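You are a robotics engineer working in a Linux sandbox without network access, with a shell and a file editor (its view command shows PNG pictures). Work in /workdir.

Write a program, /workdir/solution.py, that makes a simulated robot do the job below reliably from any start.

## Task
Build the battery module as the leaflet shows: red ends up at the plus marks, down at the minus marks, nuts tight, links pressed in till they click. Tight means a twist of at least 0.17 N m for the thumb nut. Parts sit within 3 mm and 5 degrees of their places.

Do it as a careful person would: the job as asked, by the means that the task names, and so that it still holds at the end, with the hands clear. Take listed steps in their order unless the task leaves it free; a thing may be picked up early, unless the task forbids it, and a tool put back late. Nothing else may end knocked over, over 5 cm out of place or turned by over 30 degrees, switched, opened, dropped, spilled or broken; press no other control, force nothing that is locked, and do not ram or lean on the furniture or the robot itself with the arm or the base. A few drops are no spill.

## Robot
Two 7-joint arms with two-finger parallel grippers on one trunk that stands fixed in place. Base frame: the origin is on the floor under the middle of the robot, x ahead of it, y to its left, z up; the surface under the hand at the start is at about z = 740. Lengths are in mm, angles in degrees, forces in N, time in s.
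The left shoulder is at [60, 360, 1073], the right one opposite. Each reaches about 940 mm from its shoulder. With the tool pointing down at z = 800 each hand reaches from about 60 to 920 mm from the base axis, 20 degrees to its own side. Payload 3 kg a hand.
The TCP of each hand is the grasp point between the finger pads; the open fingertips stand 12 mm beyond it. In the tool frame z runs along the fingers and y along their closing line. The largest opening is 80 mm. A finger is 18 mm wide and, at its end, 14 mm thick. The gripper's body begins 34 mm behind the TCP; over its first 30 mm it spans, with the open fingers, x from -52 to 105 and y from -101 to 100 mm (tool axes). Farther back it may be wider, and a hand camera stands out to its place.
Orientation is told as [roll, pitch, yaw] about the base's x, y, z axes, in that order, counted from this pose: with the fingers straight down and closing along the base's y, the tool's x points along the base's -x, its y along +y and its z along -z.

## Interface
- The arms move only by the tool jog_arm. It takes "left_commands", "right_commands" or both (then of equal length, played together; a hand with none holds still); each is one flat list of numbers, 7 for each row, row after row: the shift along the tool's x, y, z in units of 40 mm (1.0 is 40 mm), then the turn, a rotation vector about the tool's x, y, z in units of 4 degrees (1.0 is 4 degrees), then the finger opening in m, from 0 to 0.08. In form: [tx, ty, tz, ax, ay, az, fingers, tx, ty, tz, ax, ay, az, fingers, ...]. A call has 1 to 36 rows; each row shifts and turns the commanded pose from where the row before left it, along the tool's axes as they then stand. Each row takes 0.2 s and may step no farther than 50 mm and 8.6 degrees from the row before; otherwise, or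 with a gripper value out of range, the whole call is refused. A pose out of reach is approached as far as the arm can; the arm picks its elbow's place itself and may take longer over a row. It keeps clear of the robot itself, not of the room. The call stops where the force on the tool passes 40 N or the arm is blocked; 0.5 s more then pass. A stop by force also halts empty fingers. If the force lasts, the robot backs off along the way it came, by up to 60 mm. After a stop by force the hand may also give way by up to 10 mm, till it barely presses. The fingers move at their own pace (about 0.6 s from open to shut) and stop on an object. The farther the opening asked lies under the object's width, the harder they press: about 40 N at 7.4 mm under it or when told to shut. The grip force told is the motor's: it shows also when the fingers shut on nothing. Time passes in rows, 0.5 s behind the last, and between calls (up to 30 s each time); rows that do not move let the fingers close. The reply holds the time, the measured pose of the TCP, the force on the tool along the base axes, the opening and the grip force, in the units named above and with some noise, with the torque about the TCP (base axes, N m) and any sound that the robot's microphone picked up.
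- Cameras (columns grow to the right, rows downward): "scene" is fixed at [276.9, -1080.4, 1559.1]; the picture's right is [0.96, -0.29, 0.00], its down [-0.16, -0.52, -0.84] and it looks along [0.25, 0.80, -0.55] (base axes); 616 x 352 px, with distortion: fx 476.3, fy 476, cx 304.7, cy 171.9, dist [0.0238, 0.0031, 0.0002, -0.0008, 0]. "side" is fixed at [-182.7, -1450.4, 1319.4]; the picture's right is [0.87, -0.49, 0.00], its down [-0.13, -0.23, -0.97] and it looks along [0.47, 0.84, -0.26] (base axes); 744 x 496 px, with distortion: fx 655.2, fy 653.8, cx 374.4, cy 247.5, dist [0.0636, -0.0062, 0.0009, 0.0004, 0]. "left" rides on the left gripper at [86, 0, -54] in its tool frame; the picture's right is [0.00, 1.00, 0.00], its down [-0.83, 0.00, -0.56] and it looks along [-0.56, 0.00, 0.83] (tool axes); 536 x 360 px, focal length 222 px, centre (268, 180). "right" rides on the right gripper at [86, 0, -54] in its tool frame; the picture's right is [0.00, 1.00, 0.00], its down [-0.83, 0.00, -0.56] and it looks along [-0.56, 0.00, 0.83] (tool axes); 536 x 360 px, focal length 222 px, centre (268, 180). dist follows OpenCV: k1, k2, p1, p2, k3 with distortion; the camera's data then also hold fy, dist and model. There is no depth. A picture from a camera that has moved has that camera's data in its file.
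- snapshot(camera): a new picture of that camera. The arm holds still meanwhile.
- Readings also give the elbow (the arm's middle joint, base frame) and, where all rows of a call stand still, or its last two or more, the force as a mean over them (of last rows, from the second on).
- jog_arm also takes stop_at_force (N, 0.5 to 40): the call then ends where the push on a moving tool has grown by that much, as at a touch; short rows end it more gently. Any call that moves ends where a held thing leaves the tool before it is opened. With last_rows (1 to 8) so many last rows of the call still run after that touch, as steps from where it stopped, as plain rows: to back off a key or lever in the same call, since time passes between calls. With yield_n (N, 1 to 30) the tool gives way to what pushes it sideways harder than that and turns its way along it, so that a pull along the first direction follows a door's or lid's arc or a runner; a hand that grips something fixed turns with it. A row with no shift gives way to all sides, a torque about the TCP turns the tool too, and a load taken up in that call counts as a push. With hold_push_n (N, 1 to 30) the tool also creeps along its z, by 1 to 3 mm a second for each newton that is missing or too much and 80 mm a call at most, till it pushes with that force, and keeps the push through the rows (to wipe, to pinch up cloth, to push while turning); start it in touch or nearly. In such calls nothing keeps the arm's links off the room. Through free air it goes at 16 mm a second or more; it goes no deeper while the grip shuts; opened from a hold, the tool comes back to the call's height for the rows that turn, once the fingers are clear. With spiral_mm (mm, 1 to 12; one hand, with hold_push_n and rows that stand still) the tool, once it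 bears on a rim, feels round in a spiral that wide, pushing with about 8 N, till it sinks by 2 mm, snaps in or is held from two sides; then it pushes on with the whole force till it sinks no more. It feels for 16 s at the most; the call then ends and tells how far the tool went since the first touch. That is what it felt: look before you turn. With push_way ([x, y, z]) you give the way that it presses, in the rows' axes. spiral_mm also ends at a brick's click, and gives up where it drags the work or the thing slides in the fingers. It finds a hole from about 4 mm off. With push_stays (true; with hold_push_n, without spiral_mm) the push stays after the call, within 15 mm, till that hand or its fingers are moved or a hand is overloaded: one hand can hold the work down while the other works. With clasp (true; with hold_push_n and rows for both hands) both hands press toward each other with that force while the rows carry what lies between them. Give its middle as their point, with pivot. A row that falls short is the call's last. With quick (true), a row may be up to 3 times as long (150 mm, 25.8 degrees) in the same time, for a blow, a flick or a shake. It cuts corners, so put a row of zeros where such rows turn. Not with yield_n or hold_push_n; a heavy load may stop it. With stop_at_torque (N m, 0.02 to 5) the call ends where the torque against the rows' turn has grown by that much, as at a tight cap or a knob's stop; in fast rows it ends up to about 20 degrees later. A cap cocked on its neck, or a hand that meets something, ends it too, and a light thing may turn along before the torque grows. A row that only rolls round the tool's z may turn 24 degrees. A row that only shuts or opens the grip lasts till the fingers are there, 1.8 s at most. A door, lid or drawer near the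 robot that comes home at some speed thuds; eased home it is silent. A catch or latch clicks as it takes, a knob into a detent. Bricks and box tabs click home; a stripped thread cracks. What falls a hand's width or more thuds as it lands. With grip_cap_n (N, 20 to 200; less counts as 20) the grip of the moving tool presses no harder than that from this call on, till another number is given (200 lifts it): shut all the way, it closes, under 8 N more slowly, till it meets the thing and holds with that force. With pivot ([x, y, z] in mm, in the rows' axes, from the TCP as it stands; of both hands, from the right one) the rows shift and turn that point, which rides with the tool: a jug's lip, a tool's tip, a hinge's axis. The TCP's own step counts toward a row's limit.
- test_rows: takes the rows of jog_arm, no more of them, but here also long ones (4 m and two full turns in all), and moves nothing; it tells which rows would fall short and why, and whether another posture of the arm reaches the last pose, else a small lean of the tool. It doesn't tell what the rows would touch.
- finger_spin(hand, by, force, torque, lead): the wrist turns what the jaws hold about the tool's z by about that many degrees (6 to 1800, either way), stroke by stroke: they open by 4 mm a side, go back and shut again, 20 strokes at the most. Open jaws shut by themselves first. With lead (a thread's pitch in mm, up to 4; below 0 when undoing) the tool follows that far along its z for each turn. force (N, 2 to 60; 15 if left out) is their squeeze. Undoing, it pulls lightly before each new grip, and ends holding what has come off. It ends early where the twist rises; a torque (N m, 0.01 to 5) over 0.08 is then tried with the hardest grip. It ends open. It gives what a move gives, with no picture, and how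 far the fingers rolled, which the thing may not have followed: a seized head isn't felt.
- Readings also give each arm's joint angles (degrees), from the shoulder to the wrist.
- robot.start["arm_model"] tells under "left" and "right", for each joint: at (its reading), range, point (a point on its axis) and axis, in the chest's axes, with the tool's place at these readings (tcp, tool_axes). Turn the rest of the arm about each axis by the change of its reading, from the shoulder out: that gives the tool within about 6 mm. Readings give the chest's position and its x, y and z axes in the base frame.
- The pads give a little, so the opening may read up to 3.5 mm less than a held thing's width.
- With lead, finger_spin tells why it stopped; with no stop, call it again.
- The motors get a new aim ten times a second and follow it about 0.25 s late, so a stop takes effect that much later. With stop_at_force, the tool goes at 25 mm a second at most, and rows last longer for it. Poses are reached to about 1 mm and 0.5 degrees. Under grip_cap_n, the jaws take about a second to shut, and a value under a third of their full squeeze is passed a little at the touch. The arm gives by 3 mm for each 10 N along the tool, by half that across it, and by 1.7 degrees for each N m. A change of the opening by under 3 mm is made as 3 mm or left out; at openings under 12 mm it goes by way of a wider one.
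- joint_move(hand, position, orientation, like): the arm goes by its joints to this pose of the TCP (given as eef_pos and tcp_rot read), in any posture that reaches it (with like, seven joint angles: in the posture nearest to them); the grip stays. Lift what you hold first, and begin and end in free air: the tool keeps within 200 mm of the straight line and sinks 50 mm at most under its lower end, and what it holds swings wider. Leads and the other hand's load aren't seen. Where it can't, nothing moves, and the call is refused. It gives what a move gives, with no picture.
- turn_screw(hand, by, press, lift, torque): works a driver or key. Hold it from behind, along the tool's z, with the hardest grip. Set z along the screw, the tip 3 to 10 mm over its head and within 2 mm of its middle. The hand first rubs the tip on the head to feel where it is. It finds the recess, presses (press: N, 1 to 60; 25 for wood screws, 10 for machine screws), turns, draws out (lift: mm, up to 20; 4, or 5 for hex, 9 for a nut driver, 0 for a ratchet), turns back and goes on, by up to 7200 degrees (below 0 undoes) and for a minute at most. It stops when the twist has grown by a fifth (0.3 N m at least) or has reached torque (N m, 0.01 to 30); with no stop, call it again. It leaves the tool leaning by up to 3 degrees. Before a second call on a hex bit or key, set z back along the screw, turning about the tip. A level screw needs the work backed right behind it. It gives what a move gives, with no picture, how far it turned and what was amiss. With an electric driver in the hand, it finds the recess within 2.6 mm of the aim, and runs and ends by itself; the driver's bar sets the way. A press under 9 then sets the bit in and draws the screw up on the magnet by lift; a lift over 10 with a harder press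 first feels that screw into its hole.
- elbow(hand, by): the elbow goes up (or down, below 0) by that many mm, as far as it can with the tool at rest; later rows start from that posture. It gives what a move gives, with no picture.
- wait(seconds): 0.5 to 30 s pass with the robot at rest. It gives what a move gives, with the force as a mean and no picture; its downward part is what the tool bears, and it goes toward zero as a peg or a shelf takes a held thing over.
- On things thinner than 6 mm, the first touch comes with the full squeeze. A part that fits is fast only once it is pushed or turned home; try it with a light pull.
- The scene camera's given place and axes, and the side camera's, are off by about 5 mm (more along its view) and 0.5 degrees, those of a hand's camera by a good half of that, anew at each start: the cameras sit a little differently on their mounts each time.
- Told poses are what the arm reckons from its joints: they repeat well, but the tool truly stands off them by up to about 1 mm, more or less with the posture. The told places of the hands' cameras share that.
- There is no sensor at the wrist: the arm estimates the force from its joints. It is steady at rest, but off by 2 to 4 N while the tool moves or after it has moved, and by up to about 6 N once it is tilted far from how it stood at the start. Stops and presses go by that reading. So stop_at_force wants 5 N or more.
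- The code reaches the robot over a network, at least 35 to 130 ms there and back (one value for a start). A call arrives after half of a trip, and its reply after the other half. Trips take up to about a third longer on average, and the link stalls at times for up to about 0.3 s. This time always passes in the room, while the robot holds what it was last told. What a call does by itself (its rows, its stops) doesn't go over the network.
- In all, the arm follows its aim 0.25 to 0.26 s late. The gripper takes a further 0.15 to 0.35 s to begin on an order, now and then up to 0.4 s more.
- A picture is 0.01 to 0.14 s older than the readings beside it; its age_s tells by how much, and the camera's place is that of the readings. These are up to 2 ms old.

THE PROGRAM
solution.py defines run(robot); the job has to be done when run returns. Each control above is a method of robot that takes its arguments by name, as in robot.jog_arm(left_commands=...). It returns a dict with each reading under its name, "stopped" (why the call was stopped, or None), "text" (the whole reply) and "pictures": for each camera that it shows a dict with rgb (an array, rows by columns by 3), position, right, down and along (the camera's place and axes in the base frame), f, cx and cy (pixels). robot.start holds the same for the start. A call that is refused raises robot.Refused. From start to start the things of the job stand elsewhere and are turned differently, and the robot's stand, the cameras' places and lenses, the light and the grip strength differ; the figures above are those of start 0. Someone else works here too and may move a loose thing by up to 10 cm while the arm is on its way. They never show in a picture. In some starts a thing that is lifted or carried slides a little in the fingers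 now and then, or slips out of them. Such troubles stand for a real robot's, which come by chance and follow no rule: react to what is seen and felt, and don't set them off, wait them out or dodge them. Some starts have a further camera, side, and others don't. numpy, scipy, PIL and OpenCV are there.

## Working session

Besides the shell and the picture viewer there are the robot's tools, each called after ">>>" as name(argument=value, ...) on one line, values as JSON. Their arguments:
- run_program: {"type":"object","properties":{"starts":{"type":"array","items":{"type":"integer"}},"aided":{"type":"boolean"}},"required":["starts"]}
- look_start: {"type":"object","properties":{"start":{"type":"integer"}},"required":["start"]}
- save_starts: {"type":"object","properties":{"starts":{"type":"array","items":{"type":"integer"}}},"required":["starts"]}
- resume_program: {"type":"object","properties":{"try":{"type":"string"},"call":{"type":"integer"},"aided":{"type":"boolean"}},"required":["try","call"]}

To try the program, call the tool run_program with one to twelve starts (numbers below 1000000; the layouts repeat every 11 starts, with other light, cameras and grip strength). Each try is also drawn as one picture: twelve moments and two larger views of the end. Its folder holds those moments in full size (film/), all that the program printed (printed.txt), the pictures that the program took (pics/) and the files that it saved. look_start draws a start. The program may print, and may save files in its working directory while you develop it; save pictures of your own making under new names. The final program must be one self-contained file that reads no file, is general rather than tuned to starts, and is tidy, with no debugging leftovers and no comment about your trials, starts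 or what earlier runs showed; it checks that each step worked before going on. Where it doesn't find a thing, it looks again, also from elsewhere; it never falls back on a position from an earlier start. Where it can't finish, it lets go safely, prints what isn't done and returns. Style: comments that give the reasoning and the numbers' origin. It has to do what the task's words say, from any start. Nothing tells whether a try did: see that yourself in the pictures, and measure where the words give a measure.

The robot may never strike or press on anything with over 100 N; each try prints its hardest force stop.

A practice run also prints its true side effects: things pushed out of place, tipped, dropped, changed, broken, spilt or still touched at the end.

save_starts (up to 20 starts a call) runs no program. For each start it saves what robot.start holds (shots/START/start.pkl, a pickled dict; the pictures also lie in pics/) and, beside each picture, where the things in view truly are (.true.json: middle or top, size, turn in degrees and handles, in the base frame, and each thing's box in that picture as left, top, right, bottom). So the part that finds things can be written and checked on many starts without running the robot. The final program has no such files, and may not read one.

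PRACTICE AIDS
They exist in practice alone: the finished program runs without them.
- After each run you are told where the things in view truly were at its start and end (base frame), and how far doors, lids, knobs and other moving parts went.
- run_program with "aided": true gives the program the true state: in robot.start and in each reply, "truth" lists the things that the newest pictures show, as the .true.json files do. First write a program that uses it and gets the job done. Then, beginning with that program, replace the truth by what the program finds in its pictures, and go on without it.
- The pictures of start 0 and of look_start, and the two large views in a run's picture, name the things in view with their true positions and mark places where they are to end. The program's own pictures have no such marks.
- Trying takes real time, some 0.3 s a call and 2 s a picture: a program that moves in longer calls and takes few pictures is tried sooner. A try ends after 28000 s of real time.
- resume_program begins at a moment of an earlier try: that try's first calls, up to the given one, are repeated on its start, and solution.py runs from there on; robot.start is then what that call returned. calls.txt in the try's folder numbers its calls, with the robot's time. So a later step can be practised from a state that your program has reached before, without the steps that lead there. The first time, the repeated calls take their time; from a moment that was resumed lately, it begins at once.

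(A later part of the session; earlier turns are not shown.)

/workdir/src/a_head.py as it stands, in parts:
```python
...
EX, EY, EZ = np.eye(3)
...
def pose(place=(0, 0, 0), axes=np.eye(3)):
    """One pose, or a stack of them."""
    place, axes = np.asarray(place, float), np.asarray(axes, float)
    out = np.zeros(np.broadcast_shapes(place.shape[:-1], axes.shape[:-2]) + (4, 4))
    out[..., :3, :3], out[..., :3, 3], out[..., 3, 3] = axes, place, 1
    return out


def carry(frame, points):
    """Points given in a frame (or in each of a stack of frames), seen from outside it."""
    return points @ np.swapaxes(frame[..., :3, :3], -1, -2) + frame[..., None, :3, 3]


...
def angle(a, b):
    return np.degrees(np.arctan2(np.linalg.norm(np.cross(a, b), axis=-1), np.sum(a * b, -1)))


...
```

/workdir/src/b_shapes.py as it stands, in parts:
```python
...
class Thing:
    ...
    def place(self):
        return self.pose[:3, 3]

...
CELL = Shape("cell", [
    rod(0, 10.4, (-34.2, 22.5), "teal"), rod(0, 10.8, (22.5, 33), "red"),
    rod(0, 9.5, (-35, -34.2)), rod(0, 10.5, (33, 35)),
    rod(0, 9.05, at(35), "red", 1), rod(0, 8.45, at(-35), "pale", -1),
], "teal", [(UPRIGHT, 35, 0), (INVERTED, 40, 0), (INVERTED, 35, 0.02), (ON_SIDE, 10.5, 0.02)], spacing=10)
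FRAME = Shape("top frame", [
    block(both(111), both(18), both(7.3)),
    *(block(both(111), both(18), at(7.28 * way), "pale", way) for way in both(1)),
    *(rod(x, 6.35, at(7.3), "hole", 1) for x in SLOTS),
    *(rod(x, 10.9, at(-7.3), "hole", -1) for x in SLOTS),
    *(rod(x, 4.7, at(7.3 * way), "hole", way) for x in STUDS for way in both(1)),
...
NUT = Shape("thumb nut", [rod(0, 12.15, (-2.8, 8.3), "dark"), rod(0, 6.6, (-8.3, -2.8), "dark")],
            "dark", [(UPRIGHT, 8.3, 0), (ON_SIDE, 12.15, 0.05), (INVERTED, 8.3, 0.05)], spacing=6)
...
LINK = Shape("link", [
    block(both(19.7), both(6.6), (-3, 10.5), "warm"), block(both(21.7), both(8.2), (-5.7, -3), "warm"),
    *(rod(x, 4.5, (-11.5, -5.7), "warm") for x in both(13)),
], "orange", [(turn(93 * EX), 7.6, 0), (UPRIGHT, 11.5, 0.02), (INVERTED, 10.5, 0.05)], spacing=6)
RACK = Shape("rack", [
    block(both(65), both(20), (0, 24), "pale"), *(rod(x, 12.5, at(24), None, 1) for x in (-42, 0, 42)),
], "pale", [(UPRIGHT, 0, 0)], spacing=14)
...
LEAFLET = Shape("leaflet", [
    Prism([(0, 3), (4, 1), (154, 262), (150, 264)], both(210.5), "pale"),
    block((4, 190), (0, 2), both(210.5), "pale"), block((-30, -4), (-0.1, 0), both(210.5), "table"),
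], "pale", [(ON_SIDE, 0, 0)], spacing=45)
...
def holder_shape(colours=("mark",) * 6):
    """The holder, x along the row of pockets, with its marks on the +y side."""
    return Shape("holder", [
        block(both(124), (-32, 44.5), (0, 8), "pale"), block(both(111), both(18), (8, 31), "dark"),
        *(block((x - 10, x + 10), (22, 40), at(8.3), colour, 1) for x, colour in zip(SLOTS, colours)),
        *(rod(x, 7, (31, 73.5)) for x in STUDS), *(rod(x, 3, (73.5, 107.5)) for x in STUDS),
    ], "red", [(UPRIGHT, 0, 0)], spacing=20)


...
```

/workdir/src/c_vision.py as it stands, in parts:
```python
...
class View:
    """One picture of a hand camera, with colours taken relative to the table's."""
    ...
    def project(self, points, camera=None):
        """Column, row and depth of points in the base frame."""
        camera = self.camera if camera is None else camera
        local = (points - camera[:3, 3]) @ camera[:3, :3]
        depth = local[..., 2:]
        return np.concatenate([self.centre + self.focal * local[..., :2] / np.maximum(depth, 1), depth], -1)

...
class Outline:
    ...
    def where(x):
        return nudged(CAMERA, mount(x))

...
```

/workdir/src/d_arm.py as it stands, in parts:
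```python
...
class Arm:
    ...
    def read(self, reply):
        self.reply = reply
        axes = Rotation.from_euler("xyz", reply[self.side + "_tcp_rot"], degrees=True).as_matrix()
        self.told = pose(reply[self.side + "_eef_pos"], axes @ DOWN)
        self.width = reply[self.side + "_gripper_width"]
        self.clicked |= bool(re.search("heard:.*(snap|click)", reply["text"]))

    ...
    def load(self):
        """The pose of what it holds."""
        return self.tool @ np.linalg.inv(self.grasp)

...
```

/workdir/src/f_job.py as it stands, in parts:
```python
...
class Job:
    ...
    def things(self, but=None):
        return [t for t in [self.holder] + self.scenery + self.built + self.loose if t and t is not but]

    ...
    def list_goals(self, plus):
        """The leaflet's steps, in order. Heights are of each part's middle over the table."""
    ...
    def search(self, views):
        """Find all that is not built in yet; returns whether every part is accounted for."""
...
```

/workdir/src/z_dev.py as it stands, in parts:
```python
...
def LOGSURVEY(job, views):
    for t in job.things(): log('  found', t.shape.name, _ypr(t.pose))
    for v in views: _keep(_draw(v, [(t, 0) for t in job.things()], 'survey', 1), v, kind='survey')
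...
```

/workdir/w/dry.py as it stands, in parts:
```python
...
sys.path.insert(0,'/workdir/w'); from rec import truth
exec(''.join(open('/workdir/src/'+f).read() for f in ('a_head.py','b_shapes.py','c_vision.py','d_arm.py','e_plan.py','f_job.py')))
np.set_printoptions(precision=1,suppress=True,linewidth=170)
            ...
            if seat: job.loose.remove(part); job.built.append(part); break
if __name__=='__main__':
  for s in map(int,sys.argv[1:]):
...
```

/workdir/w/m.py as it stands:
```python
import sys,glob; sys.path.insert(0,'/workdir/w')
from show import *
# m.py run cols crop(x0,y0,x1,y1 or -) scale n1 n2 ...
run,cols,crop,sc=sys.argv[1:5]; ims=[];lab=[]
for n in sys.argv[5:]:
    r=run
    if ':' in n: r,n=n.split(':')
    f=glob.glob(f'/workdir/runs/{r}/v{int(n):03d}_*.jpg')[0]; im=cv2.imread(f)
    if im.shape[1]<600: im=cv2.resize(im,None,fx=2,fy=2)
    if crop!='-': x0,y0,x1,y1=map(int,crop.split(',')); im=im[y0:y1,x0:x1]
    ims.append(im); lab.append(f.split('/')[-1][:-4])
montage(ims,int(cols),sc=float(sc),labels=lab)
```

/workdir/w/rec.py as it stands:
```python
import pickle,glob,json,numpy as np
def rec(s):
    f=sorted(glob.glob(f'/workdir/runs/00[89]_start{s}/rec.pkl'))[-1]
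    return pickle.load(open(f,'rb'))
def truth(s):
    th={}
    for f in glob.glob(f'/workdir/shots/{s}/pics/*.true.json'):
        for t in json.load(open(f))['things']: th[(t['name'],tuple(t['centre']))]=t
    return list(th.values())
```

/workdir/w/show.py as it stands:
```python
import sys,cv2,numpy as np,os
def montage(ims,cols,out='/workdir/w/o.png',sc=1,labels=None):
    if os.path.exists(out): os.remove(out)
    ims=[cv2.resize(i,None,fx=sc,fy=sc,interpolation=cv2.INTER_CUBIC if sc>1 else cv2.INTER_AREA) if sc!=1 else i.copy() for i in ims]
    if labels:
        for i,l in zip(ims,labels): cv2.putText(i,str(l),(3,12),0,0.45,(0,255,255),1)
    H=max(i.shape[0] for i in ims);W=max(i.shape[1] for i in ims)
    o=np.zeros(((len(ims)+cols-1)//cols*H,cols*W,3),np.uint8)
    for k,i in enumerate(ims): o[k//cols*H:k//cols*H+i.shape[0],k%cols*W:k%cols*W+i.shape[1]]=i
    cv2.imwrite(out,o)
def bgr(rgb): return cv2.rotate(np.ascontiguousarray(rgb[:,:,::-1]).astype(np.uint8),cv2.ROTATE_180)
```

```bash
cd /workdir; sed -n 1,5p runs/017_start3/calls.txt | cut -c1-200; awk '$1+0>740 && $1+0<843' runs/017_start3/log.txt | grep -v "cand\|found" | cut -c1-230
```

```text
1 2.2 s jog_arm
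2 4.0 s joint_move
3 5.8 s jog_arm
4 5.9 s snapshot
5 7.8 s jog_arm
 742.3     go l [770.1  97.3 847. ] [  0.   0. -60.] miss [-0.9 -0.8 -0.1  0.1  0.  20.7] w 23.7 F [-3.  2.  0.] {'stop_at_torque': 0.31} stopped in row 10 (left hand): the torque grew by the amount asked; th 
 742.3   twist True 24.3 28.9
 743.8     go l [770.1  97.3 847. ] [  0.   0. -59.] miss [ 0.   0.   0.   0.1 -0.1  0.1] w 35.9 F [ 0.  2. -1.]   
 745.1     go l [771.1  98.3 846.7] [  0.  -0. -35.] miss [ 0.1  0.2 -0.4 -0.1 -0.1  0.3] w 35.9 F [-1. -1.  2.]   
 746.7     go l [770.3  96.8 847.2] [  0.  -0. -35.] miss [-0.7 -1.4  0.3 -0.  -0.   0.1] w 24.1 F [-6. -2.  3.]   
 751.7     go l [770.3  97.2 846.8] [ -0.   0. -80.] miss [-0.7 -0.9 -0.3  0.1  0.1  0.3] w 24.4 F [-3. -2. -1.] {'stop_at_torque': 0.31}  
 751.7   twist False 44.7 29.1
 753.2     go l [770.7  98.3 847.5] [ -0.   0. -80.] miss [0.1 0.7 0.5 0.  0.1 0.1] w 36.3 F [-1.  0. -0.]   
 755.0     go l [771.7  98.4 847.7] [ -0.  -0. -35.] miss [ 0.7  0.3  0.6 -0.3 -0.2  0.1] w 36.3 F [ 0. -0. -1.]   
 756.4     go l [770.4  96.9 847.3] [ -0.  -0. -35.] miss [-0.9 -1.3 -0.1 -0.1 -0.  -0. ] w 24.1 F [-2. -3. -0.]   
 757.4     go l [770.6  96.7 847.3] [  0.  -0. -36.] miss [-0.4 -1.4  0.2 -0.2 -0.1 44. ] w 24.1 F [ 0. -1.  0.] {'stop_at_torque': 0.31} stopped in row 2 (left hand): the torque grew by the amount asked; the 
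 757.4   twist True 1.0 28.7
 758.8     go l [770.6  96.7 847.3] [  0.  -0. -36.] miss [ 0.   0.   0.   0.  -0.1  0. ] w 35.9 F [ 1. -1.  0.]   
 759.5     go l [771.1  98.3 846.9] [ -0.   0. -35.] miss [ 0.1  0.2 -0.2  0.1  0.3 -0.1] w 35.9 F [ 1. -1.  0.]   
 760.9     go l [770.1  97.1 847.1] [ -0.   0. -35.] miss [-0.9 -1.1  0.1  0.   0.2 -0. ] w 24.1 F [-4. -2.  3.]   
 761.9     go l [770.   97.1 847.1] [  0.  -0. -36.] miss [-1.  -1.  -0.  -0.1 -0.3 44. ] w 24.1 F [-1. -2.  0.] {'stop_at_torque': 0.31} stopped in row 2 (left hand): the torque grew by the amount asked; the 
 761.9   twist True 1.0 28.7
 763.4     go l [770.   97.1 847.1] [  0.  -0. -36.] miss [0. 0. 0. 0. 0. 0.] w 35.9 F [-0. -1.  0.]   
 764.1     go l [770.3  97.1 886.8] [  0.  -0. -36.] miss [ 0.3  0.  -0.3 -0.   0.   0.1] w 35.9 F [ 1. -2. -0.]   
 764.1   check#37 thumb nut q 0.74 [770.4  97.4 840. ] tilt 0.1 yaw 90.0 moved [-0.8 -0.7  1.2]
 764.1 MARK call 269
 768.1     go l [ 399.7  429.2 1051.4] [-0.  0.  0.] miss [-0.3 -0.8  1.4 -0.1  0.2  0.1] w 35.9 F [-1. -0.  0.]   
 769.9     TEXT joint_move 
 769.9   unwound [-38.4, -38.8, 25.4, 154.9, 17.9, 62.0, -26.7] [ 400.21  428.66 1051.48]
 773.4     go r [657.6 -57.2 800.1] [-0.  0.  1.] miss [ 0.   0.3  0.1 -0.3 -0.  -0. ] w 35.5 F [-2.  0. -0.]   
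 774.4     go r [658.6 -57.5 799.4] [ 0. -0.  1.] miss [ 1.   0.   0.3  0.2 -0.2 -0.1] w 38.9 F [-2. -0. -1.]   
 774.4   close#38 link q 0.81 [671.  -56.7 747.6] tilt 93.0 yaw -179.3 moved [ 0.4 -0.  -0.1]
 774.4   move right link pick [658.  -57.3 754. ] lean 0 yaw 1 open 38 -> table [609.   -6.9 754. ] lean 0 yaw 30
 776.0     go r [658.4 -57.8 798.8] [ 0. -0.  1.] miss [ 0.4 -0.4 -0.2  0.2 -0.2  0.1] w 38.9 F [-1.  0.  0.]   
 777.6     go r [657.9 -58.  774. ] [-0.  0.  1.] miss [-0.1 -0.6 -0.  -0.3 -0.   0.2] w 38.9 F [-1.  1. -1.] {'stop_at_force': 10}  
 779.0     go r [657.7 -57.2 753.8] [-0.  0.  1.] miss [-0.3  0.2 -0.2 -0.3 -0.   0.2] w 38.9 F [-2. -0. -0.] {'stop_at_force': 10}  
 780.4     go r [658.2 -57.  753.9] [0. 0. 0.] miss [ 0.4  0.3 -0.   0.2  0.2 -0.4] w 22.2 F [-2.  2. -1.]   
 783.0     go r [609.2  -6.4 794.2] [ 0.  0. 30.] miss [ 0.   0.5  0.3  0.3  0.1 -0.3] w 22.2 F [-3.  1. -2.]   
 783.0   load#39 link share 0.70 shift(tool) [ 0.54 -0.14 -0.91] turn [ 0.39  0.62 -0.48]
 784.0     go r [609.5  -6.8 761.6] [ 0.  0. 30.] miss [ 0.3  0.1 -0.3  0.2  0.   0.2] w 22.2 F [-2.  2. -0.]   
 785.6     go r [609.7  -6.9 753.4] [ 0.  0. 30.] miss [ 0.5 -0.   0.5  0.2  0.   0.1] w 22.2 F [-2.  1.  2.] {'stop_at_force': 6}  
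 787.2     go r [609.5  -7.  752.6] [ 0.  0. 30.] miss [ 0.1 -0.1 -0.5 -0.2  0.1 -0.2] w 31.1 F [-2.  1. -0.]   
 788.2     go r [609.2  -7.1 772.6] [ 0.  0. 30.] miss [-0.2 -0.2 -0.5 -0.2  0.1 -0.2] w 31.1 F [-1.  0. -2.]   
 789.2     go r [609.8  -7.4 797.5] [ 0.  0. 30.] miss [ 0.5 -0.4 -0.4 -0.1  0.  -0.1] w 31.1 F [-2.  2. -1.]   
 789.2 MARK call 287
 792.7     go r [ 399.8 -429.3 1049.7] [0. 0. 0.] miss [-0.2  0.7 -0.3  0.1  0.2 -0. ] w 31.1 F [-2.  1.  0.]   
 793.7     TEXT joint_move 
 793.7   unwound [-28.6, -36.3, 16.2, 155.0, 10.9, 60.8, -20.9] [ 400.51 -430.06 1049.7 ]
 797.9     MISS left joints allow a turn about the tool's z of: [230.0, -220.0] [0.5, 44.4, 31.9, 119.5, 10.8, -5.4, -51.6]
 797.9     go l [613.1  11.2 799.9] [ -0. -33. -60.] miss [-1.   0.9 -2.4  0.2  0.3 -0. ] w 54.8 F [-1. -1. -0.]   
 799.5     MISS left joints allow a turn about the tool's z of: [230.0, -220.0] [0.4, 44.4, 31.9, 119.5, 10.8, -5.5, -51.6]
 799.5     go l [613.   11.2 800. ] [ -0. -33. -60.] miss [-1.1  0.9 -2.3  0.1  0.2  0.1] w 54.8 F [-0. -2. -0.]   
 799.5   close#40 link q 0.87 [619.7  -3.1 747.6] tilt 93.0 yaw -149.9 moved [-0.3 -3.1  0. ]
 799.5   move left link pick [613.7   7.2 757.2] lean 33 yaw -60 open 55.4 -> table [610.4   0.  763.4] lean 57 yaw -180
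 801.6     go l [614.3   8.  803. ] [ -0. -33. -60.] miss [0.6 0.8 0.7 0.1 0.2 0.1] w 54.8 F [ 0. -0.  0.]   
 803.3     go l [614.3   7.1 777.1] [  0. -33. -60.] miss [ 0.6 -0.1 -0.2 -0.  -0.2  0. ] w 54.8 F [ 0. -0. -0.] {'stop_at_force': 10}  
 804.7     go l [613.7   7.6 757.8] [  0. -33. -60.] miss [-0.   0.4  0.5 -0.  -0.2 -0.1] w 54.8 F [-0.  0.  1.] {'stop_at_force': 10}  
 806.6     go l [613.2   7.1 757.8] [  0. -33. -60.] miss [-0.5 -0.3  0.3 -0.  -0.1 -0. ] w 42.9 F [-0. -1.  1.]   
 811.4     go l [609.6  -0.6 803.6] [ -0.  57. 180.] miss [-0.2 -0.6  0.1  0.1 -0.   0.1] w 41.1 F [-1.  1.  1.]   
 811.4   load#41 link share 0.94 shift(tool) [ 0.14 -0.01 -0.33] turn [ 0.07 -2.19 -0.06]
 812.5     go l [609.4   0.3 771.8] [  0.  57. 180.] miss [-0.4  0.3  0.3 -0.  -0.  -0.2] w 41.1 F [-1.  2. -0.]   
 814.1     go l [610.5  -0.6 767.6] [ -0.  57. 180.] miss [ 0.7 -0.6  5.1  0.1  0.2 -0.2] w 41.1 F [-2.  2.  1.] {'stop_at_force': 6} stopped in row 5 (left hand): the arm was blocked (forearm on somethin 
 815.5     go l [609.4  -0.7 767.6] [  0.  57. 180.] miss [-1.1 -0.1  0.  -0.1 -0.1  0. ] w 50.0 F [-2.  1.  1.]   
 816.5     go l [609.5  -0.3 787.1] [  0.  57. 180.] miss [-1.   0.3 -0.5 -0.1  0.   0. ] w 50.0 F [-1.  1.  0.]   
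 817.5     go l [609.8   0.2 812.5] [  0.  57. 180.] miss [-0.2  0.6  0.1 -0.   0.   0. ] w 50.0 F [-2.  1.  1.]   
 817.5 MARK call 305
 822.0     go l [619.9  -0.1 809. ] [  0. -21. -90.] miss [-0.1 -0.1  0.2 -0.1 -0.1 -0.2] w 29.2 F [ 0. -0. -2.]   
 822.0   close#42 link q 0.78 [617.8   2.  751.5] tilt 0.0 yaw 90.3 moved [-2.2  2.  -0. ]
 822.0   move left link pick [617.8   2.  763.7] lean 21 yaw -90 open 29.2 -> SEAT [771.2  52.  848.4] lean 21 yaw -90
 823.9     go l [617.6   2.  809.3] [  0. -21. -90.] miss [-0.2  0.   0.6 -0.1 -0.2  0. ] w 29.2 F [ 1. -1. -1.]   
 825.5     go l [617.3   2.1 783.6] [  0. -21. -90.] miss [-0.5  0.1 -0.1 -0.1 -0.1 -0. ] w 29.2 F [2. 0. 0.] {'stop_at_force': 10}  
 826.9     go l [618.3   1.7 763.7] [  0. -21. -90.] miss [ 0.5 -0.3 -0.  -0.1 -0.1 -0. ] w 29.2 F [ 2. -0. -1.] {'stop_at_force': 10}  
 828.2     go l [618.2   1.8 763.6] [  0. -21. -90.] miss [ 0.2 -0.  -0.1 -0.  -0.  -0. ] w 14.8 F [ 2.  0. -1.]   
 831.4     go l [770.8  52.4 867.3] [  0. -21. -90.] miss [-0.4  0.5 -1.   0.2  0.   0.2] w 14.8 F [0. 0. 0.]   
 831.4   load#43 link share 0.51 shift(tool) [ 1.93  0.25 -3.67] turn [-0.02  2.87  0.19]
 832.7     go l [770.9  49.5 862. ] [ -0. -24. -90.] miss [-0.1  0.3  0.3  0.4  0.1 -0.1] w 14.8 F [ 0.  2. -1.]   
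 833.7     go l [771.1  49.7 857.4] [  0. -24. -90.] miss [ 0.1  0.5 -0.3 -0.3 -0.2 -0. ] w 14.8 F [1. 2. 0.]   
 834.7     go l [771.5  49.1 854.1] [ -0. -24. -90.] miss [ 0.5 -0.1 -0.6 -0.1  0.4 -0.1] w 14.8 F [0. 1. 0.]   
 836.0     go l [771.3  49.3 853.1] [ -0. -24. -90.] miss [ 0.1  0.1 10.   0.   0.2 -0. ] w 14.8 F [-0.  1.  1.] {'stop_at_force': 8} stopped in row 3 (left hand): the force on the tool changed by as much 
 836.0   fit_in link 1-2 left 7.4 [0.32 0.1 ] 
 842.1     TEXT jog_arm left joints allow a turn about the tool's z of: [150.0, -220.0] | the left tool went since the first touch: [-1.9, 0.9, -3.5] | hardest press of base, trunk or arm so far: 43 N | stops so far: 1 | stopped i
 842.1     go l [769.3  49.9 849.8] [  1. -24. -90.] miss [-2.   0.6 -3.3 -0.1 -1.3 -0.1] w 14.8 F [-0.  0.  2.] {'hold_push_n': 10, 'push_way': [0.40673664307580026, 0.007972086865496497, 0.913510672630834], 'spiral_mm': 4} stopp
 842.1   spiral link 1-2 left 4.1 [-1.68  0.7 ] left joints allow a turn about the tool's z of: [150.0, -220.0] | the left tool went since the first touch: [-1.9, 0.9, -3.5] | hardest press of base, trunk or arm so far: 43 N | sto
```

```bash
cd /workdir; awk '$1+0<135' runs/017_start5/log.txt | grep -v "cand" | cut -c1-200 | tail -42; echo; awk '$1+0<100 && $1+0>50' runs/017_start9/log.txt | grep -v "cand" | cut -c1-200
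```

```text
  53.4   found cell [689.9 242.5 780. ] tilt 179.9 yaw -107.1
  53.4   found cell [799.7 326.5 780. ] tilt 179.8 yaw -2.5
  53.4   found cell [799.5 242.3 780. ] tilt 179.6 yaw -107.4
  53.4   found link [ 765.9 -117.2  747.7] tilt 92.5 yaw -166.4
  53.4   found link [860.4  -1.6 747.7] tilt 92.4 yaw 72.4
  53.4   found link [ 572.  -146.3  747.7] tilt 92.9 yaw 158.7
  53.4   found thumb nut [ 854.7 -208.   748. ] tilt 0.7 yaw 63.9
  53.4   found thumb nut [ 730.9 -284.4  748.3] tilt 0.0 yaw 124.4
  53.4 MARK call 30
  84.3     go l [745.7  93.2 900. ] [  0.  -0. -75.] miss [-0.5 -0.5 -0.  -0.1 -0.1  0.2] w 80.0 F [-0.  1. -0.]   
  88.5     go l [856.6 148.  848.7] [  -0.   21. -178.] miss [-0.1 -0.3 -0.3  0.3 -0.1 -0.2] w 36.8 F [-0. -1.  1.]   
  88.5   close#11 cell q 0.80 [857.5 148.7 775. ] tilt 0.0 yaw 153.1 moved [0.8 0.3 0. ]
  88.5   move left cell pick [857.5 148.7 804. ] lean 21 yaw -177 open 37 -> SEAT [769.7 114.8 818. ] lean 21 yaw -120
  89.8     go l [857.5 148.1 850. ] [  -0.   21. -177.] miss [-0.  -0.5  1.   0.2  0.  -0.1] w 36.8 F [-1. -1.  1.]   
  91.4     go l [857.5 147.7 824.3] [  -0.   21. -177.] miss [-0.  -0.9  0.3  0.2 -0.1 -0.2] w 36.8 F [-0. -1.  0.] {'stop_at_force': 10}  
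  93.0     go l [858.3 149.3 804. ] [   0.   21. -177.] miss [ 0.8  0.7 -0.  -0.3 -0.2 -0.2] w 36.8 F [ 0. -0.  2.] {'stop_at_force': 10}  
  94.3     go l [858.2 149.2 804. ] [   0.   21. -176.] miss [ 0.3  0.2 -0.  -0.  -0.1  0.4] w 20.6 F [ 0. -0.  2.]   
  98.5     go l [770.5 114.5 848.6] [  -0.   21. -120.] miss [ 0.4 -0.8 -0.4 -0.1  0.3  0.1] w 20.6 F [1. 0. 1.]   
  98.5   load#12 cell share 0.88 shift(tool) [ 0.04 -0.08  0.12] turn [ 0.04 -0.69  0.01]
  99.7     go l [770.2 115.5 845.3] [  -0.   21. -120.] miss [0.1 0.2 0.3 0.  0.2 0.1] w 20.6 F [-0.  0.  1.]   
 100.7     go l [770.2 115.5 841.2] [  -0.   21. -120.] miss [0.1 0.2 0.2 0.  0.2 0.1] w 20.6 F [-0. -0.  3.]   
 101.7     go l [770.1 115.6 837.9] [   0.   21. -120.] miss [-0.   0.3 -0.1  0.1 -0.3  0. ] w 20.6 F [-0. -0.  3.]   
 103.8     go l [770.6 115.4 817.9] [   0.   22. -120.] miss [ 0.5 -0.1  2.8  0.2 -0.1  0. ] w 20.6 F [-1.  1.  7.] {'stop_at_force': 8}  
 103.8   fit_in cell 1 left -0.1 [0.47 0.05] 
 103.8 MARK call 45
 105.6     MISS left joints allow a turn about the tool's z of: [140.0, -230.0] [5.6, 57.8, 25.6, 72.7, -51.3, 60.0, -70.6]
 105.6     go l [770.5 115.4 817.9] [   0.   22. -120.] miss [ 0.4 -0.1  2.8  0.2 -0.1  0. ] w 29.6 F [ 0. -0.  2.]   
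 106.5     go l [770.5 116.  834.9] [   0.   22. -120.] miss [ 0.4  0.5 -0.2  0.2 -0.1  0. ] w 29.6 F [-1.  1.  0.]   
 107.5     go l [770.1 116.  859.8] [   0.   22. -120.] miss [-0.2  0.3 -0.2  0.1 -0.   0. ] w 29.6 F [ 0. -0.  2.]   
 107.5   check#13 cell q 0.72 [770.  114.8 788.5] tilt 0.6 yaw 90.0 moved [ 0.2  0.  -0.5]
 107.5 MARK call 49
 109.9     go l [770.2 115.8 880.4] [   0.   22. -120.] miss [-0.  -0.1  0.4  0.  -0.   0. ] w 29.6 F [-0.  0.  1.]   
 113.5     go l [876.   54.9 815.7] [  0.  36. 165.] miss [-0.6 -0.4 -0.6 -0.2  0.  -0. ] w 80.0 F [ 0. -0.  2.]   
 113.5   close#14 link q 0.74 [858.9  -0.6 747.6] tilt 93.0 yaw 69.5 moved [-1.5  1.  -0.1]
 113.5 TROUBLE no sure grasp is found for the link
 124.3     go l [ 400.   428.9 1049.7] [-0. -0.  0.] miss [-0.  -1.1 -0.3 -0.3 -0.3  0.3] w 80.0 F [-0. -0.  0.]   
 126.1     TEXT joint_move 
 126.1   unwound [-17.2, -35.2, 5.3, 155.3, 3.5, 59.9, -14.8] [ 400.36  430.34 1050.38]
 127.8     go r [ 539.8 -329.5 1000.3] [ 0. 10. -0.] miss [-0.2  0.5  0.3  0.   0.  -0.2] w 80.0 F [ 1. -1. -2.]   
 130.0     go r [ 759.3 -329.8  980.9] [ 0. 10. -0.] miss [-0.7  0.2  0.9  0.   0.  -0.2] w 80.0 F [-0.  0. -0.]   
 132.2     go r [658.9 -89.9 980.9] [ 0. 10.  0.] miss [-1.1  0.1  0.9  0.  -0.1  0.2] w 80.0 F [-1. -0.  0.]   
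 134.9     go r [ 399.3 -430.6 1049.2] [ 0. -0.  0.] miss [-0.7 -0.6 -0.8  0.4 -0.3  0. ] w 80.0 F [-1.  1.  0.]   

  53.9     go l [645.2  46.3 886.6] [  0.   0. -75.] miss [ 0.7  0.4  1.6  0.1 -0.2  0.2] w 80.1 F [ 1. -1.  0.]   
  53.9 calib right [ 0.44 -1.28  3.03 -0.18 -0.21  0.15] [-0.09  0.46 -0.19] [-0.67  0.29 -0.22] [669.86   1.03 740.  ]
  53.9 calib left [ 0.5   0.26 -1.   -0.07  0.02 -0.16] [ 0.09 -0.46  0.91] [-0.28  0.6  -0.23] [669.86   1.03 740.  ]
  53.9   found holder [669.9   1.  740. ] tilt 0.0 yaw 90.1
  53.9   found leaflet [824.7 -68.2 740.8] tilt 89.9 yaw -7.9
  53.9   found rack [589.3 236.2 740. ] tilt 0.3 yaw 90.1
  53.9   found rack [698.7 235.8 740.2] tilt 0.2 yaw 90.2
  53.9   found top frame [485.5 -19.  747. ] tilt 0.2 yaw -76.3
  53.9   found cell [752.5  -4.6 775. ] tilt 0.1 yaw 128.1
  53.9   found cell [583.3  77.3 774.9] tilt 0.1 yaw -124.6
  53.9   found cell [699.3 193.8 779.8] tilt 179.5 yaw -149.1
  53.9   found cell [699.4 278.1 779.9] tilt 179.9 yaw -158.5
  53.9   found cell [589.4 193.8 780. ] tilt 179.7 yaw 134.6
  53.9   found cell [414.  210.4 775. ] tilt 0.1 yaw -164.2
  53.9   found link [ 754.6 -144.6  747.8] tilt 92.8 yaw 156.6
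  53.9   found link [ 632.1 -173.2  747.8] tilt 93.2 yaw -152.6
  53.9   found link [ 596.5 -256.2  747.7] tilt 92.9 yaw 54.8
  53.9   found thumb nut [ 757.2 -335.5  748.3] tilt 0.1 yaw 47.8
  53.9   found thumb nut [ 447.  -173.8  748.3] tilt 0.2 yaw -44.2
  53.9 MARK call 30
  83.9     go l [ 400.4  429.7 1049.5] [-0.  0.  0.] miss [ 0.4 -0.3 -0.5 -0.3  0.1  0.1] w 80.1 F [ 2. -2. -0.]   
  85.2     TEXT joint_move 
  85.2   unwound [-17.3, -35.3, 5.5, 155.3, 3.7, 59.9, -14.8] [ 399.71  429.94 1050.88]
  90.0     go r [ 742.  -139.6  801.6] [ -0.   6. 156.] miss [-0.5  0.3  1.4  0.3 -0.  -0.1] w 38.1 F [-2. -2.  0.]   
  90.0   close#11 link q 0.00 [ 754.6 -144.6  747.6] tilt 93.0 yaw 156.6 moved [ 0.   0.  -0.2]
  90.0   refound#12 link q 0.00 [759.8 -82.8 747.5] tilt 93.0 yaw 142.0 moved [ 5.2 61.8 -0.4]
  90.0   move right link pick [769.8 -91.2 755.7] lean 12 yaw 142 open 38 -> table [393.   -0.5 755.8] lean 12 yaw 180
  93.0     go r [769.9 -90.7 802. ] [ -0.  12. 142.] miss [ 0.2  0.5  1.3  0.1 -0.1 -0. ] w 38.1 F [ 0. -0.  1.]   
  93.0   close#13 link q 0.62 [760.6 -54.9 744.8] tilt 102.8 yaw 142.5 moved [ 0.8 27.9 -2.7]
  93.0 TROUBLE no sure grasp is found for the link
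```

```bash
cd /workdir; grep "found\|cand link\|TROUBLE" runs/017_start4/log.txt | cut -c1-160 | head -70; python3 -c "
import sys; sys.path.insert(0,'w')
from rec import truth
for t in truth(4): print(t['name'],t['centre'],t.get('tilt'),t.get('yaw'))"
```

```text
  66.7      cand link 0.85 (array([ 624.2, -209. ,  751.8]), 1) True
  66.7      cand link 0.77 (array([ 713.4, -163.2,  747.7]), 93) True
  66.7      cand link 0.51 (array([1009.9, -552.8,  747.8]), 92) True
  66.7      cand link 0.54 (array([1012.5, -552.1,  747.5]), 93) True
  66.7      cand link 0.5 (array([1020.9, -542.2,  749.7]), 171) True
  66.7      cand link 0.5 (array([1019.9, -541.6,  750.6]), 180) True
  66.7      cand link 0.52 (array([1010.5, -553. ,  747.6]), 93) True
  66.7      cand link 0.54 (array([1010.9, -552.4,  747.7]), 93) True
  66.7      cand link 0.52 (array([1012.2, -552.3,  747.6]), 93) True
  66.7      cand link 0.56 (array([1012.7, -551.5,  747.5]), 92) True
  66.7      cand link 0.52 (array([1010.5, -553.1,  747.7]), 93) True
  66.7      cand link 0.5 (array([1011. , -554. ,  747.4]), 93) True
  66.7      cand link 0.52 (array([1020.2, -541.2,  750.5]), 179) True
  66.7      cand link 0.56 (array([1020.2, -544.2,  747.6]), 92) False
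  66.7      cand link 0.5 (array([1015.2, -544.6,  750.6]), 180) False
  66.7      cand link 0.52 (array([1011. , -553.7,  747.4]), 93) False
  66.7      cand link 0.51 (array([1019.8, -542.3,  750.3]), 179) False
  66.7      cand link 0.54 (array([1012.5, -551.8,  747.6]), 93) False
  66.7      cand link 0.52 (array([1011. , -553.1,  747.5]), 93) False
  66.7      cand link 0.48 (array([1010. , -556.2,  747.4]), 93) False
  66.7      cand link 0.49 (array([1009.8, -553.8,  747.6]), 93) False
  66.7      cand link 0.51 (array([1010.7, -553.5,  747.6]), 93) False
  66.7      cand link 0.5 (array([1016.1, -544.9,  750.2]), 180) False
  66.7      cand link 0.48 (array([1011.7, -552.6,  747.3]), 83) False
  66.7   found holder [669.4  -0.  740. ] tilt 0.0 yaw 90.0
  66.7   found leaflet [826.   37.7 740.1] tilt 90.3 yaw 8.8
  66.7   found rack [589.4 235.6 739.7] tilt 0.1 yaw -90.0
  66.7   found rack [699.1 235.6 739.2] tilt 0.5 yaw -89.9
  66.7   found top frame [499.7 -52.9 747.3] tilt 0.2 yaw 52.1
  66.7   found cell [760.3  27.6 774.9] tilt 0.5 yaw 130.6
  66.7   found cell [760.4 136.3 775.2] tilt 0.1 yaw 5.8
  66.7   found cell [523.2 123.7 774.9] tilt 0.1 yaw -73.8
  66.7   found cell [699.2 192.8 779.8] tilt 179.9 yaw -101.7
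  66.7   found cell [589.3 193.  779.9] tilt 179.9 yaw -124.6
  66.7   found cell [699.2 277.1 780.3] tilt 179.5 yaw 172.3
  66.7   found link [ 624.2 -209.   751.8] tilt 0.7 yaw -110.8
  66.7   found link [ 713.4 -163.2  747.7] tilt 93.1 yaw 97.0
  66.7   found link [1020.2 -544.2  747.6] tilt 92.0 yaw 31.6
  66.7   found thumb nut [ 714.6 -322.7  748.1] tilt 1.2 yaw 102.9
  66.7   found thumb nut [ 766.2 -217.8  748.2] tilt 0.7 yaw -1.9
 759.0 TROUBLE the way in is not found
 793.0      cand link seats [np.float64(0.04), np.float64(0.05)]
 793.0      cand link 0.83 (array([542.8,  -0.1, 751.7]), 0) True
 793.0      cand link 0.41 (array([1016.7, -559.4,  745.5]), 158) True
 793.0      cand link 0.4 (array([1028. , -572.4,  751.5]), 1) True
 793.0      cand link 0.43 (array([1009.6, -561.2,  747.7]), 92) True
 793.0      cand link 0.42 (array([1008. , -560.8,  750.5]), 179) True
 793.0      cand link 0.45 (array([1009.9, -551.9,  750.1]), 153) True
 793.0      cand link 0.4 (array([1028.6, -572.8,  751.5]), 0) True
 793.0      cand link 0.42 (array([1009.7, -556.8,  747.7]), 93) True
 793.0      cand link 0.55 (array([1011.5, -551.1,  747.8]), 92) False
 793.0      cand link 0.48 (array([1012.5, -549.5,  747.6]), 93) False
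 793.0      cand link 0.43 (array([1007.7, -560.5,  750.6]), 180) False
 793.0      cand link 0.41 (array([1009.6, -554.5,  747.7]), 92) False
 793.0      cand link 0.42 (array([1008.3, -561.1,  750.2]), 179) False
 793.0      cand link 0.43 (array([1008.1, -560.7,  750.4]), 180) True
 793.0      cand link 0.43 (array([1010. , -558.2,  747.4]), 92) True
 793.0      cand link 0.44 (array([1011.9, -553.6,  746.9]), 73) True
 793.0      cand link 0.45 (array([1009.1, -558.9,  747.7]), 92) True
 793.0   found holder [669.4  -0.  740. ] tilt 0.0 yaw 90.0
 793.0   found leaflet [826.   37.7 740.1] tilt 90.3 yaw 8.8
 793.0   found rack [698.6 234.5 740. ] tilt 0.2 yaw 90.1
 793.0   found rack [589.1 235.1 739.8] tilt 0.4 yaw 90.3
 793.0   found cell [669.4  65.  789. ] tilt 0.0 yaw 90.0
 793.0   found cell [669.4  13.  789. ] tilt 0.0 yaw 90.0
 793.0   found cell [669.4 -39.  789. ] tilt 0.0 yaw 90.0
 793.0   found cell [669.4  39.  789. ] tilt 180.0 yaw 90.0
 793.0   found cell [669.4 -13.  789. ] tilt 180.0 yaw 90.0
 793.0   found cell [669.5 -65.  789. ] tilt 180.0 yaw 90.0
 793.0   found top frame [669.4  -0.  823.2] tilt 0.0 yaw 90.0
lithium cell [761.0, 28.0, 775.0] 0 56.0
lithium cell [524.0, 124.0, 775.0] 0 104.0
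lithium cell [590.0, 193.0, 780.0] 180 -90.0
lithium cell [700.0, 277.0, 780.0] 180 -90.0
lithium cell [761.0, 137.0, 775.0] 0 -43.0
lithium cell [700.0, 193.0, 780.0] 180 -90.0
top frame [500.0, -53.0, 747.0] 0 -128.0
thumb nut [715.0, -323.0, 748.0] 0 -179.0
thumb nut [767.0, -218.0, 748.0] 0 53.0
cell link [471.0, -191.0, 748.0] 92 -103.0
cell link [625.0, -209.0, 751.0] 0 -110.0
cell link [712.0, -162.0, 748.0] 92 97.0
```

```bash
cd /workdir; cat > w/reg.py <<'EOF'
import sys,time,pickle,glob
sys.path.insert(0,'/workdir/w'); from rec import truth
from show import montage
exec(''.join(open('/workdir/src/'+f).read() for f in ('a_head.py','b_shapes.py','c_vision.py','d_arm.py','e_plan.py','f_job.py')))
np.set_printoptions(precision=1,suppress=True,linewidth=170)
L=[]
DBG=lambda *a:L.append(a)
log=LOGSURVEY=lambda *a:0
class A: pass
SH={s.name:s for s in (CELL,FRAME,NUT,LINK,RACK,LEAFLET,holder_shape(np.where([0,1,0,1,0,1],'red','white')))}
def view(run,n):
    d=pickle.load(open(f'/workdir/runs/{run}/d{n:03d}.pkl','rb'))
    a=A(); a.width=d['width']; a.mount=d['mount']; a.bias=d['bias']; a.table_colour=d['table']; a.told=np.eye(4); a.side=d['side']
    v=View(d['pic'],a); v.d=d; v.things=[Thing(SH[n],p) for n,p in d['things']]
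    return v
def surveys(run):
    """lists of picture numbers that belong to one search"""
    out=[];last=None
    for f in sorted(glob.glob(f'/workdir/runs/{run}/v*_survey.jpg')):
        n=int(f.split('/')[-1][1:4]); d=pickle.load(open(f'/workdir/runs/{run}/d{n:03d}.pkl','rb'))
        key=pickle.dumps(d['things'])
        if key!=last: out.append([])
        out[-1].append(n); last=key
    return out
def draw(v,things,sc=1):
    im=cv2.resize(np.ascontiguousarray(v.rgb[:,:,::-1]).astype(np.uint8),None,fx=sc,fy=sc,interpolation=cv2.INTER_CUBIC)
    for t in things:
        eye=np.linalg.inv(t.pose)@v.camera
        for p in t.shape.prisms:
            q=v.project(carry(t.pose,p.corners))
            if q[:,2].min()<10 or p.facing*(eye[2,3]-p.z[0])<0: continue
            h=cv2.convexHull(((q[:,:2]+.5)*sc-.5).astype(np.float32))
            cv2.polylines(im,[np.round(h*16).astype(np.int32)],True,(0,255,0),1,cv2.LINE_AA,4)
    return cv2.rotate(im,cv2.ROTATE_180)
def job_of(v,built=0):
    job=Job.__new__(Job); T=v.things
    job.holder=T[0]; job.scenery=[t for t in T if t.shape is LEAFLET]; job.loose=[]
    job.list_goals(np.array([0,1,0,1,0,1],bool))
    job.built=[Thing(g.shape,g.pose) for g in job.goals[:built]]; job.goals=job.goals[built:]
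    return job
def first_search(run,s):
    V=[view(run,n) for n in surveys(run)[0]]
    job=job_of(V[0]); t=time.time(); L.clear(); ok=job.search(V)
    txt=''
    for sh in (FRAME,RACK,CELL,LINK,NUT):
        f=[x for x in job.things() if x.shape is sh]; T=[x for x in truth(s) if sh.name.split()[-1] in x['name'].split()[-1]]
        txt+=f' | {sh.name.split()[-1]} {len(f)}'
        for th in f if T else ():
            x=min(T,key=lambda x:np.linalg.norm(x['centre']-th.place)); e=np.linalg.norm(x['centre']-th.place); dt=angle(th.pose[:3,2],EZ)-x['tilt']
            if e>3 or abs(dt)>8: txt+=f' [{e:.0f}mm t{dt:.0f} at {th.place.round()}]'
        txt+=' q'+','.join('%.2f'%l[1] for l in L if l[0]==sh.name and len(l)>3)[:60].replace('0.','.')
    print(run,ok,'%.0fs'%(time.time()-t),txt,flush=True)
    return V,job
if __name__=='__main__':
    for a in sys.argv[1:]:
        V,job=first_search(a,int(a.split('start')[1])%11)
    montage([draw(v,job.things()) for v in V],4)
EOF
sed -i 's/block(both(124), (-32, 44.5), (0, 8), "pale")/block(both(124), both(44.5), (0, 8), "pale")/' src/b_shapes.py
export OMP_NUM_THREADS=1 OPENBLAS_NUM_THREADS=1; python3 w/reg.py 017_start4
```

```text
017_start4 True 55s  | frame 1 q.91 | rack 2 q.64,.76,.43,.37,.37,.38,.52,.38,.31,.31,.46,.32 | cell 6 q.83,.83,.82,.78,.77,.73 | link 3 [492mm t1 at [1013. -551.  748.]] q.84,.77,.50,.50,.50,.52,.51,.52,.52,.51,.55,.49, | nut 2 q.84,.87
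```

View /workdir/w/o.png

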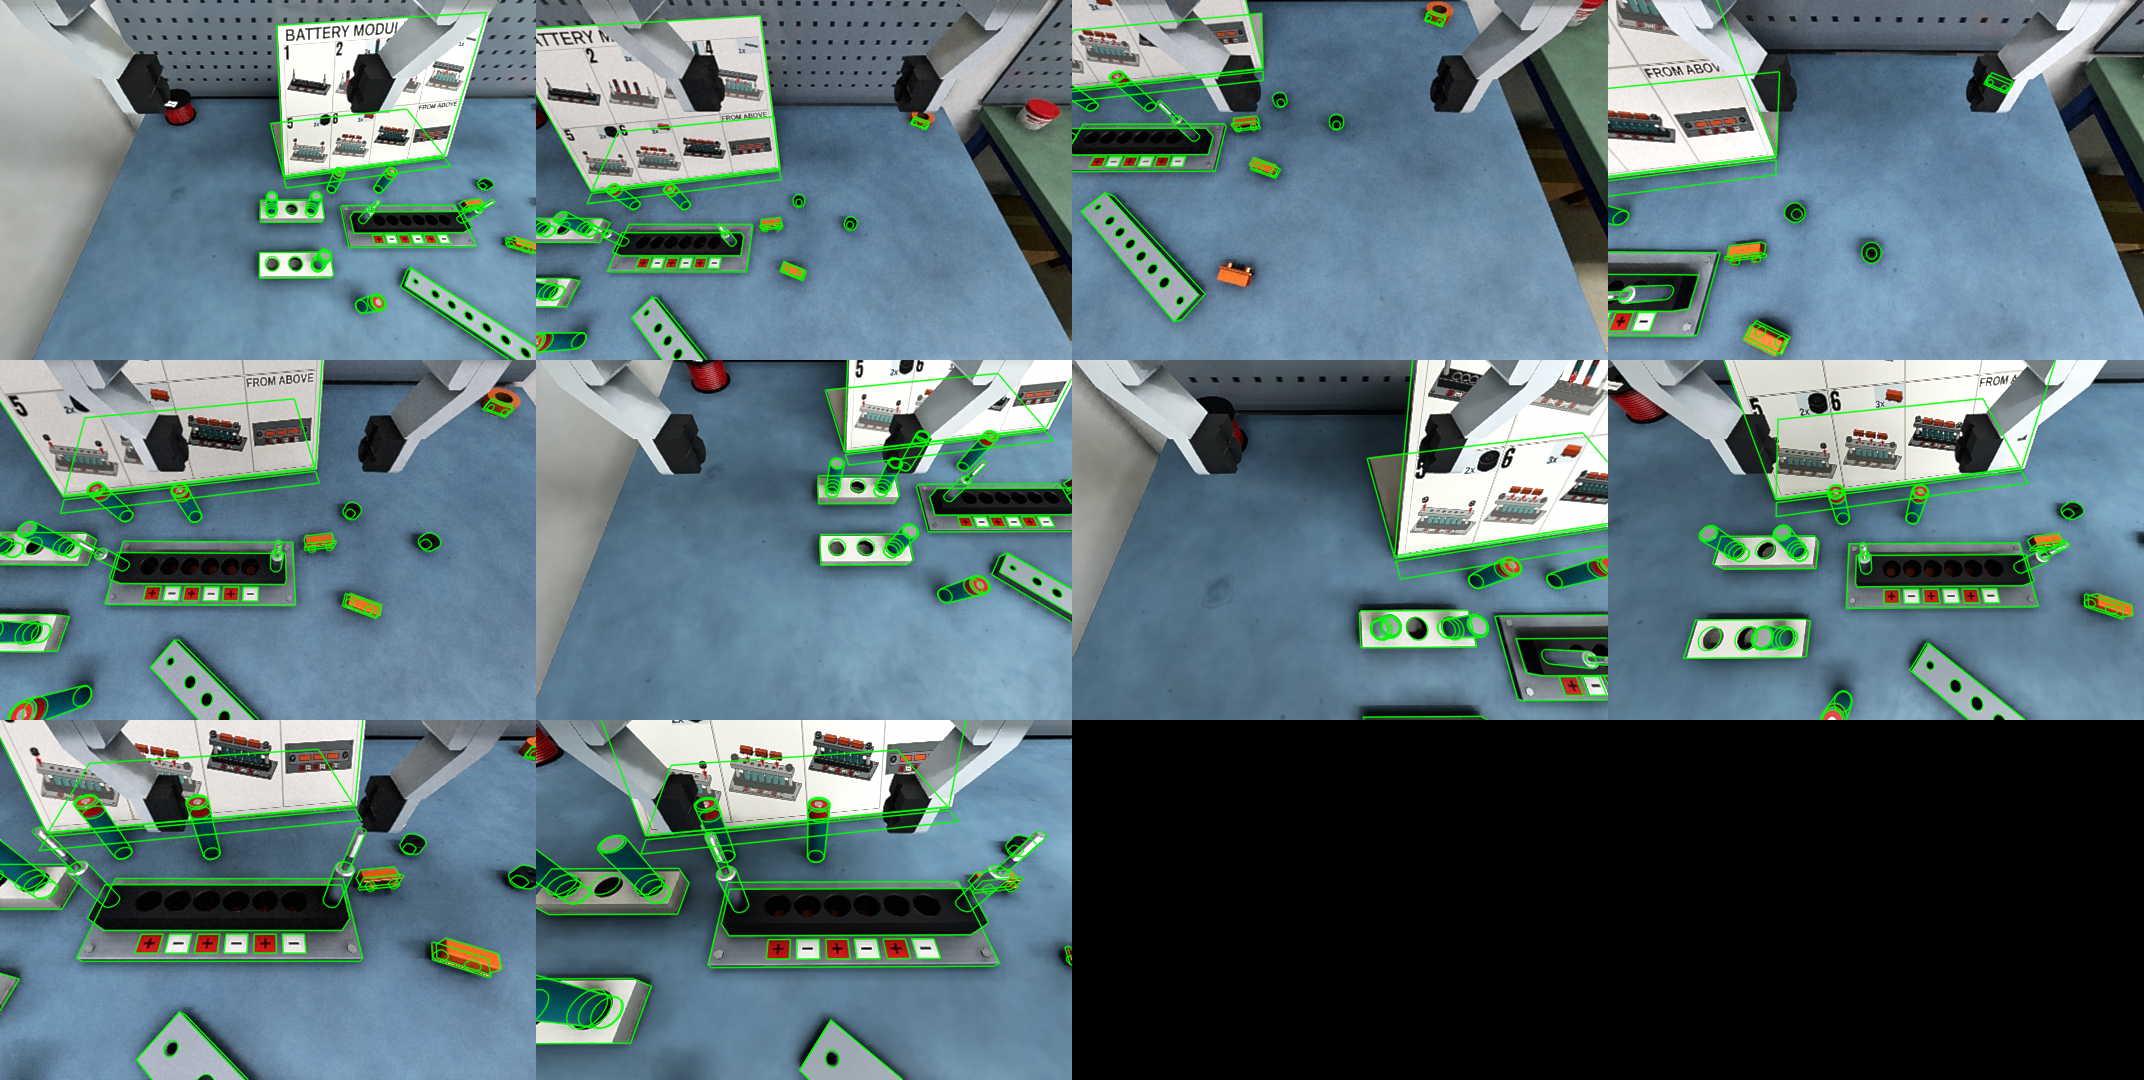

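```bash
cd /workdir; grep -B8 "803.0 TROUBLE" runs/017_start10/log.txt | cut -c1-200; n=$(grep "803.0   close" runs/017_start10/log.txt | sed 's/.*close#\([0-9]*\).*/\1/'); python3 w/m.py 017_start9 3 - 0.62 11 12 13 017_start5:14 017_start10:$((n-1)) 017_start10:$n; grep "found link" runs/017_start10/log.txt | tail -4
```

```text
 786.2     go r [611.5  74.3 782.7] [  -0.   57. -150.] miss [-0.  -0.8  0.2  0.1  0.2 -0. ] w 48.0 F [0. 1. 1.]   
 787.2     go r [611.1  74.9 808.2] [  -0.   57. -150.] miss [-0.4  0.2  0.6  0.   0.1 -0. ] w 48.0 F [-0. -1.  2.]   
 787.2 MARK call 285
 794.3     go r [ 400.3 -430.4 1049.5] [ 0. -0. -0.] miss [ 0.3 -0.4 -0.5  0.4 -0.2 -0.1] w 48.0 F [ 0. -1.  2.]   
 799.8     TEXT joint_move 
 799.8   unwound [-35.0, -37.6, 22.3, 154.7, 15.5, 61.8, -24.5] [ 400.28 -429.63 1050.18]
 803.0     go l [620.1  80.1 806.1] [  0.  -3. -60.] miss [ 0.1  0.1 -0.6  0.3  0.2  0.3] w 29.6 F [ 1.  1. -1.]   
 803.0   close#48 link q 0.00 [620.   80.  751.5] tilt 0.0 yaw 120.0 moved [0. 0. 0.]
 803.0 TROUBLE the link is not where it was
 286.6   found link [539.2 -75.3 747.6] tilt 92.6 yaw -9.6
 825.1   found link [626.5 -18.4 751.5] tilt 0.5 yaw -58.5
 825.1   found link [538.9 -75.2 747.7] tilt 93.5 yaw -10.0
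 825.1   found link [ 678.5 -162.7  747.9] tilt 92.3 yaw 157.6
```

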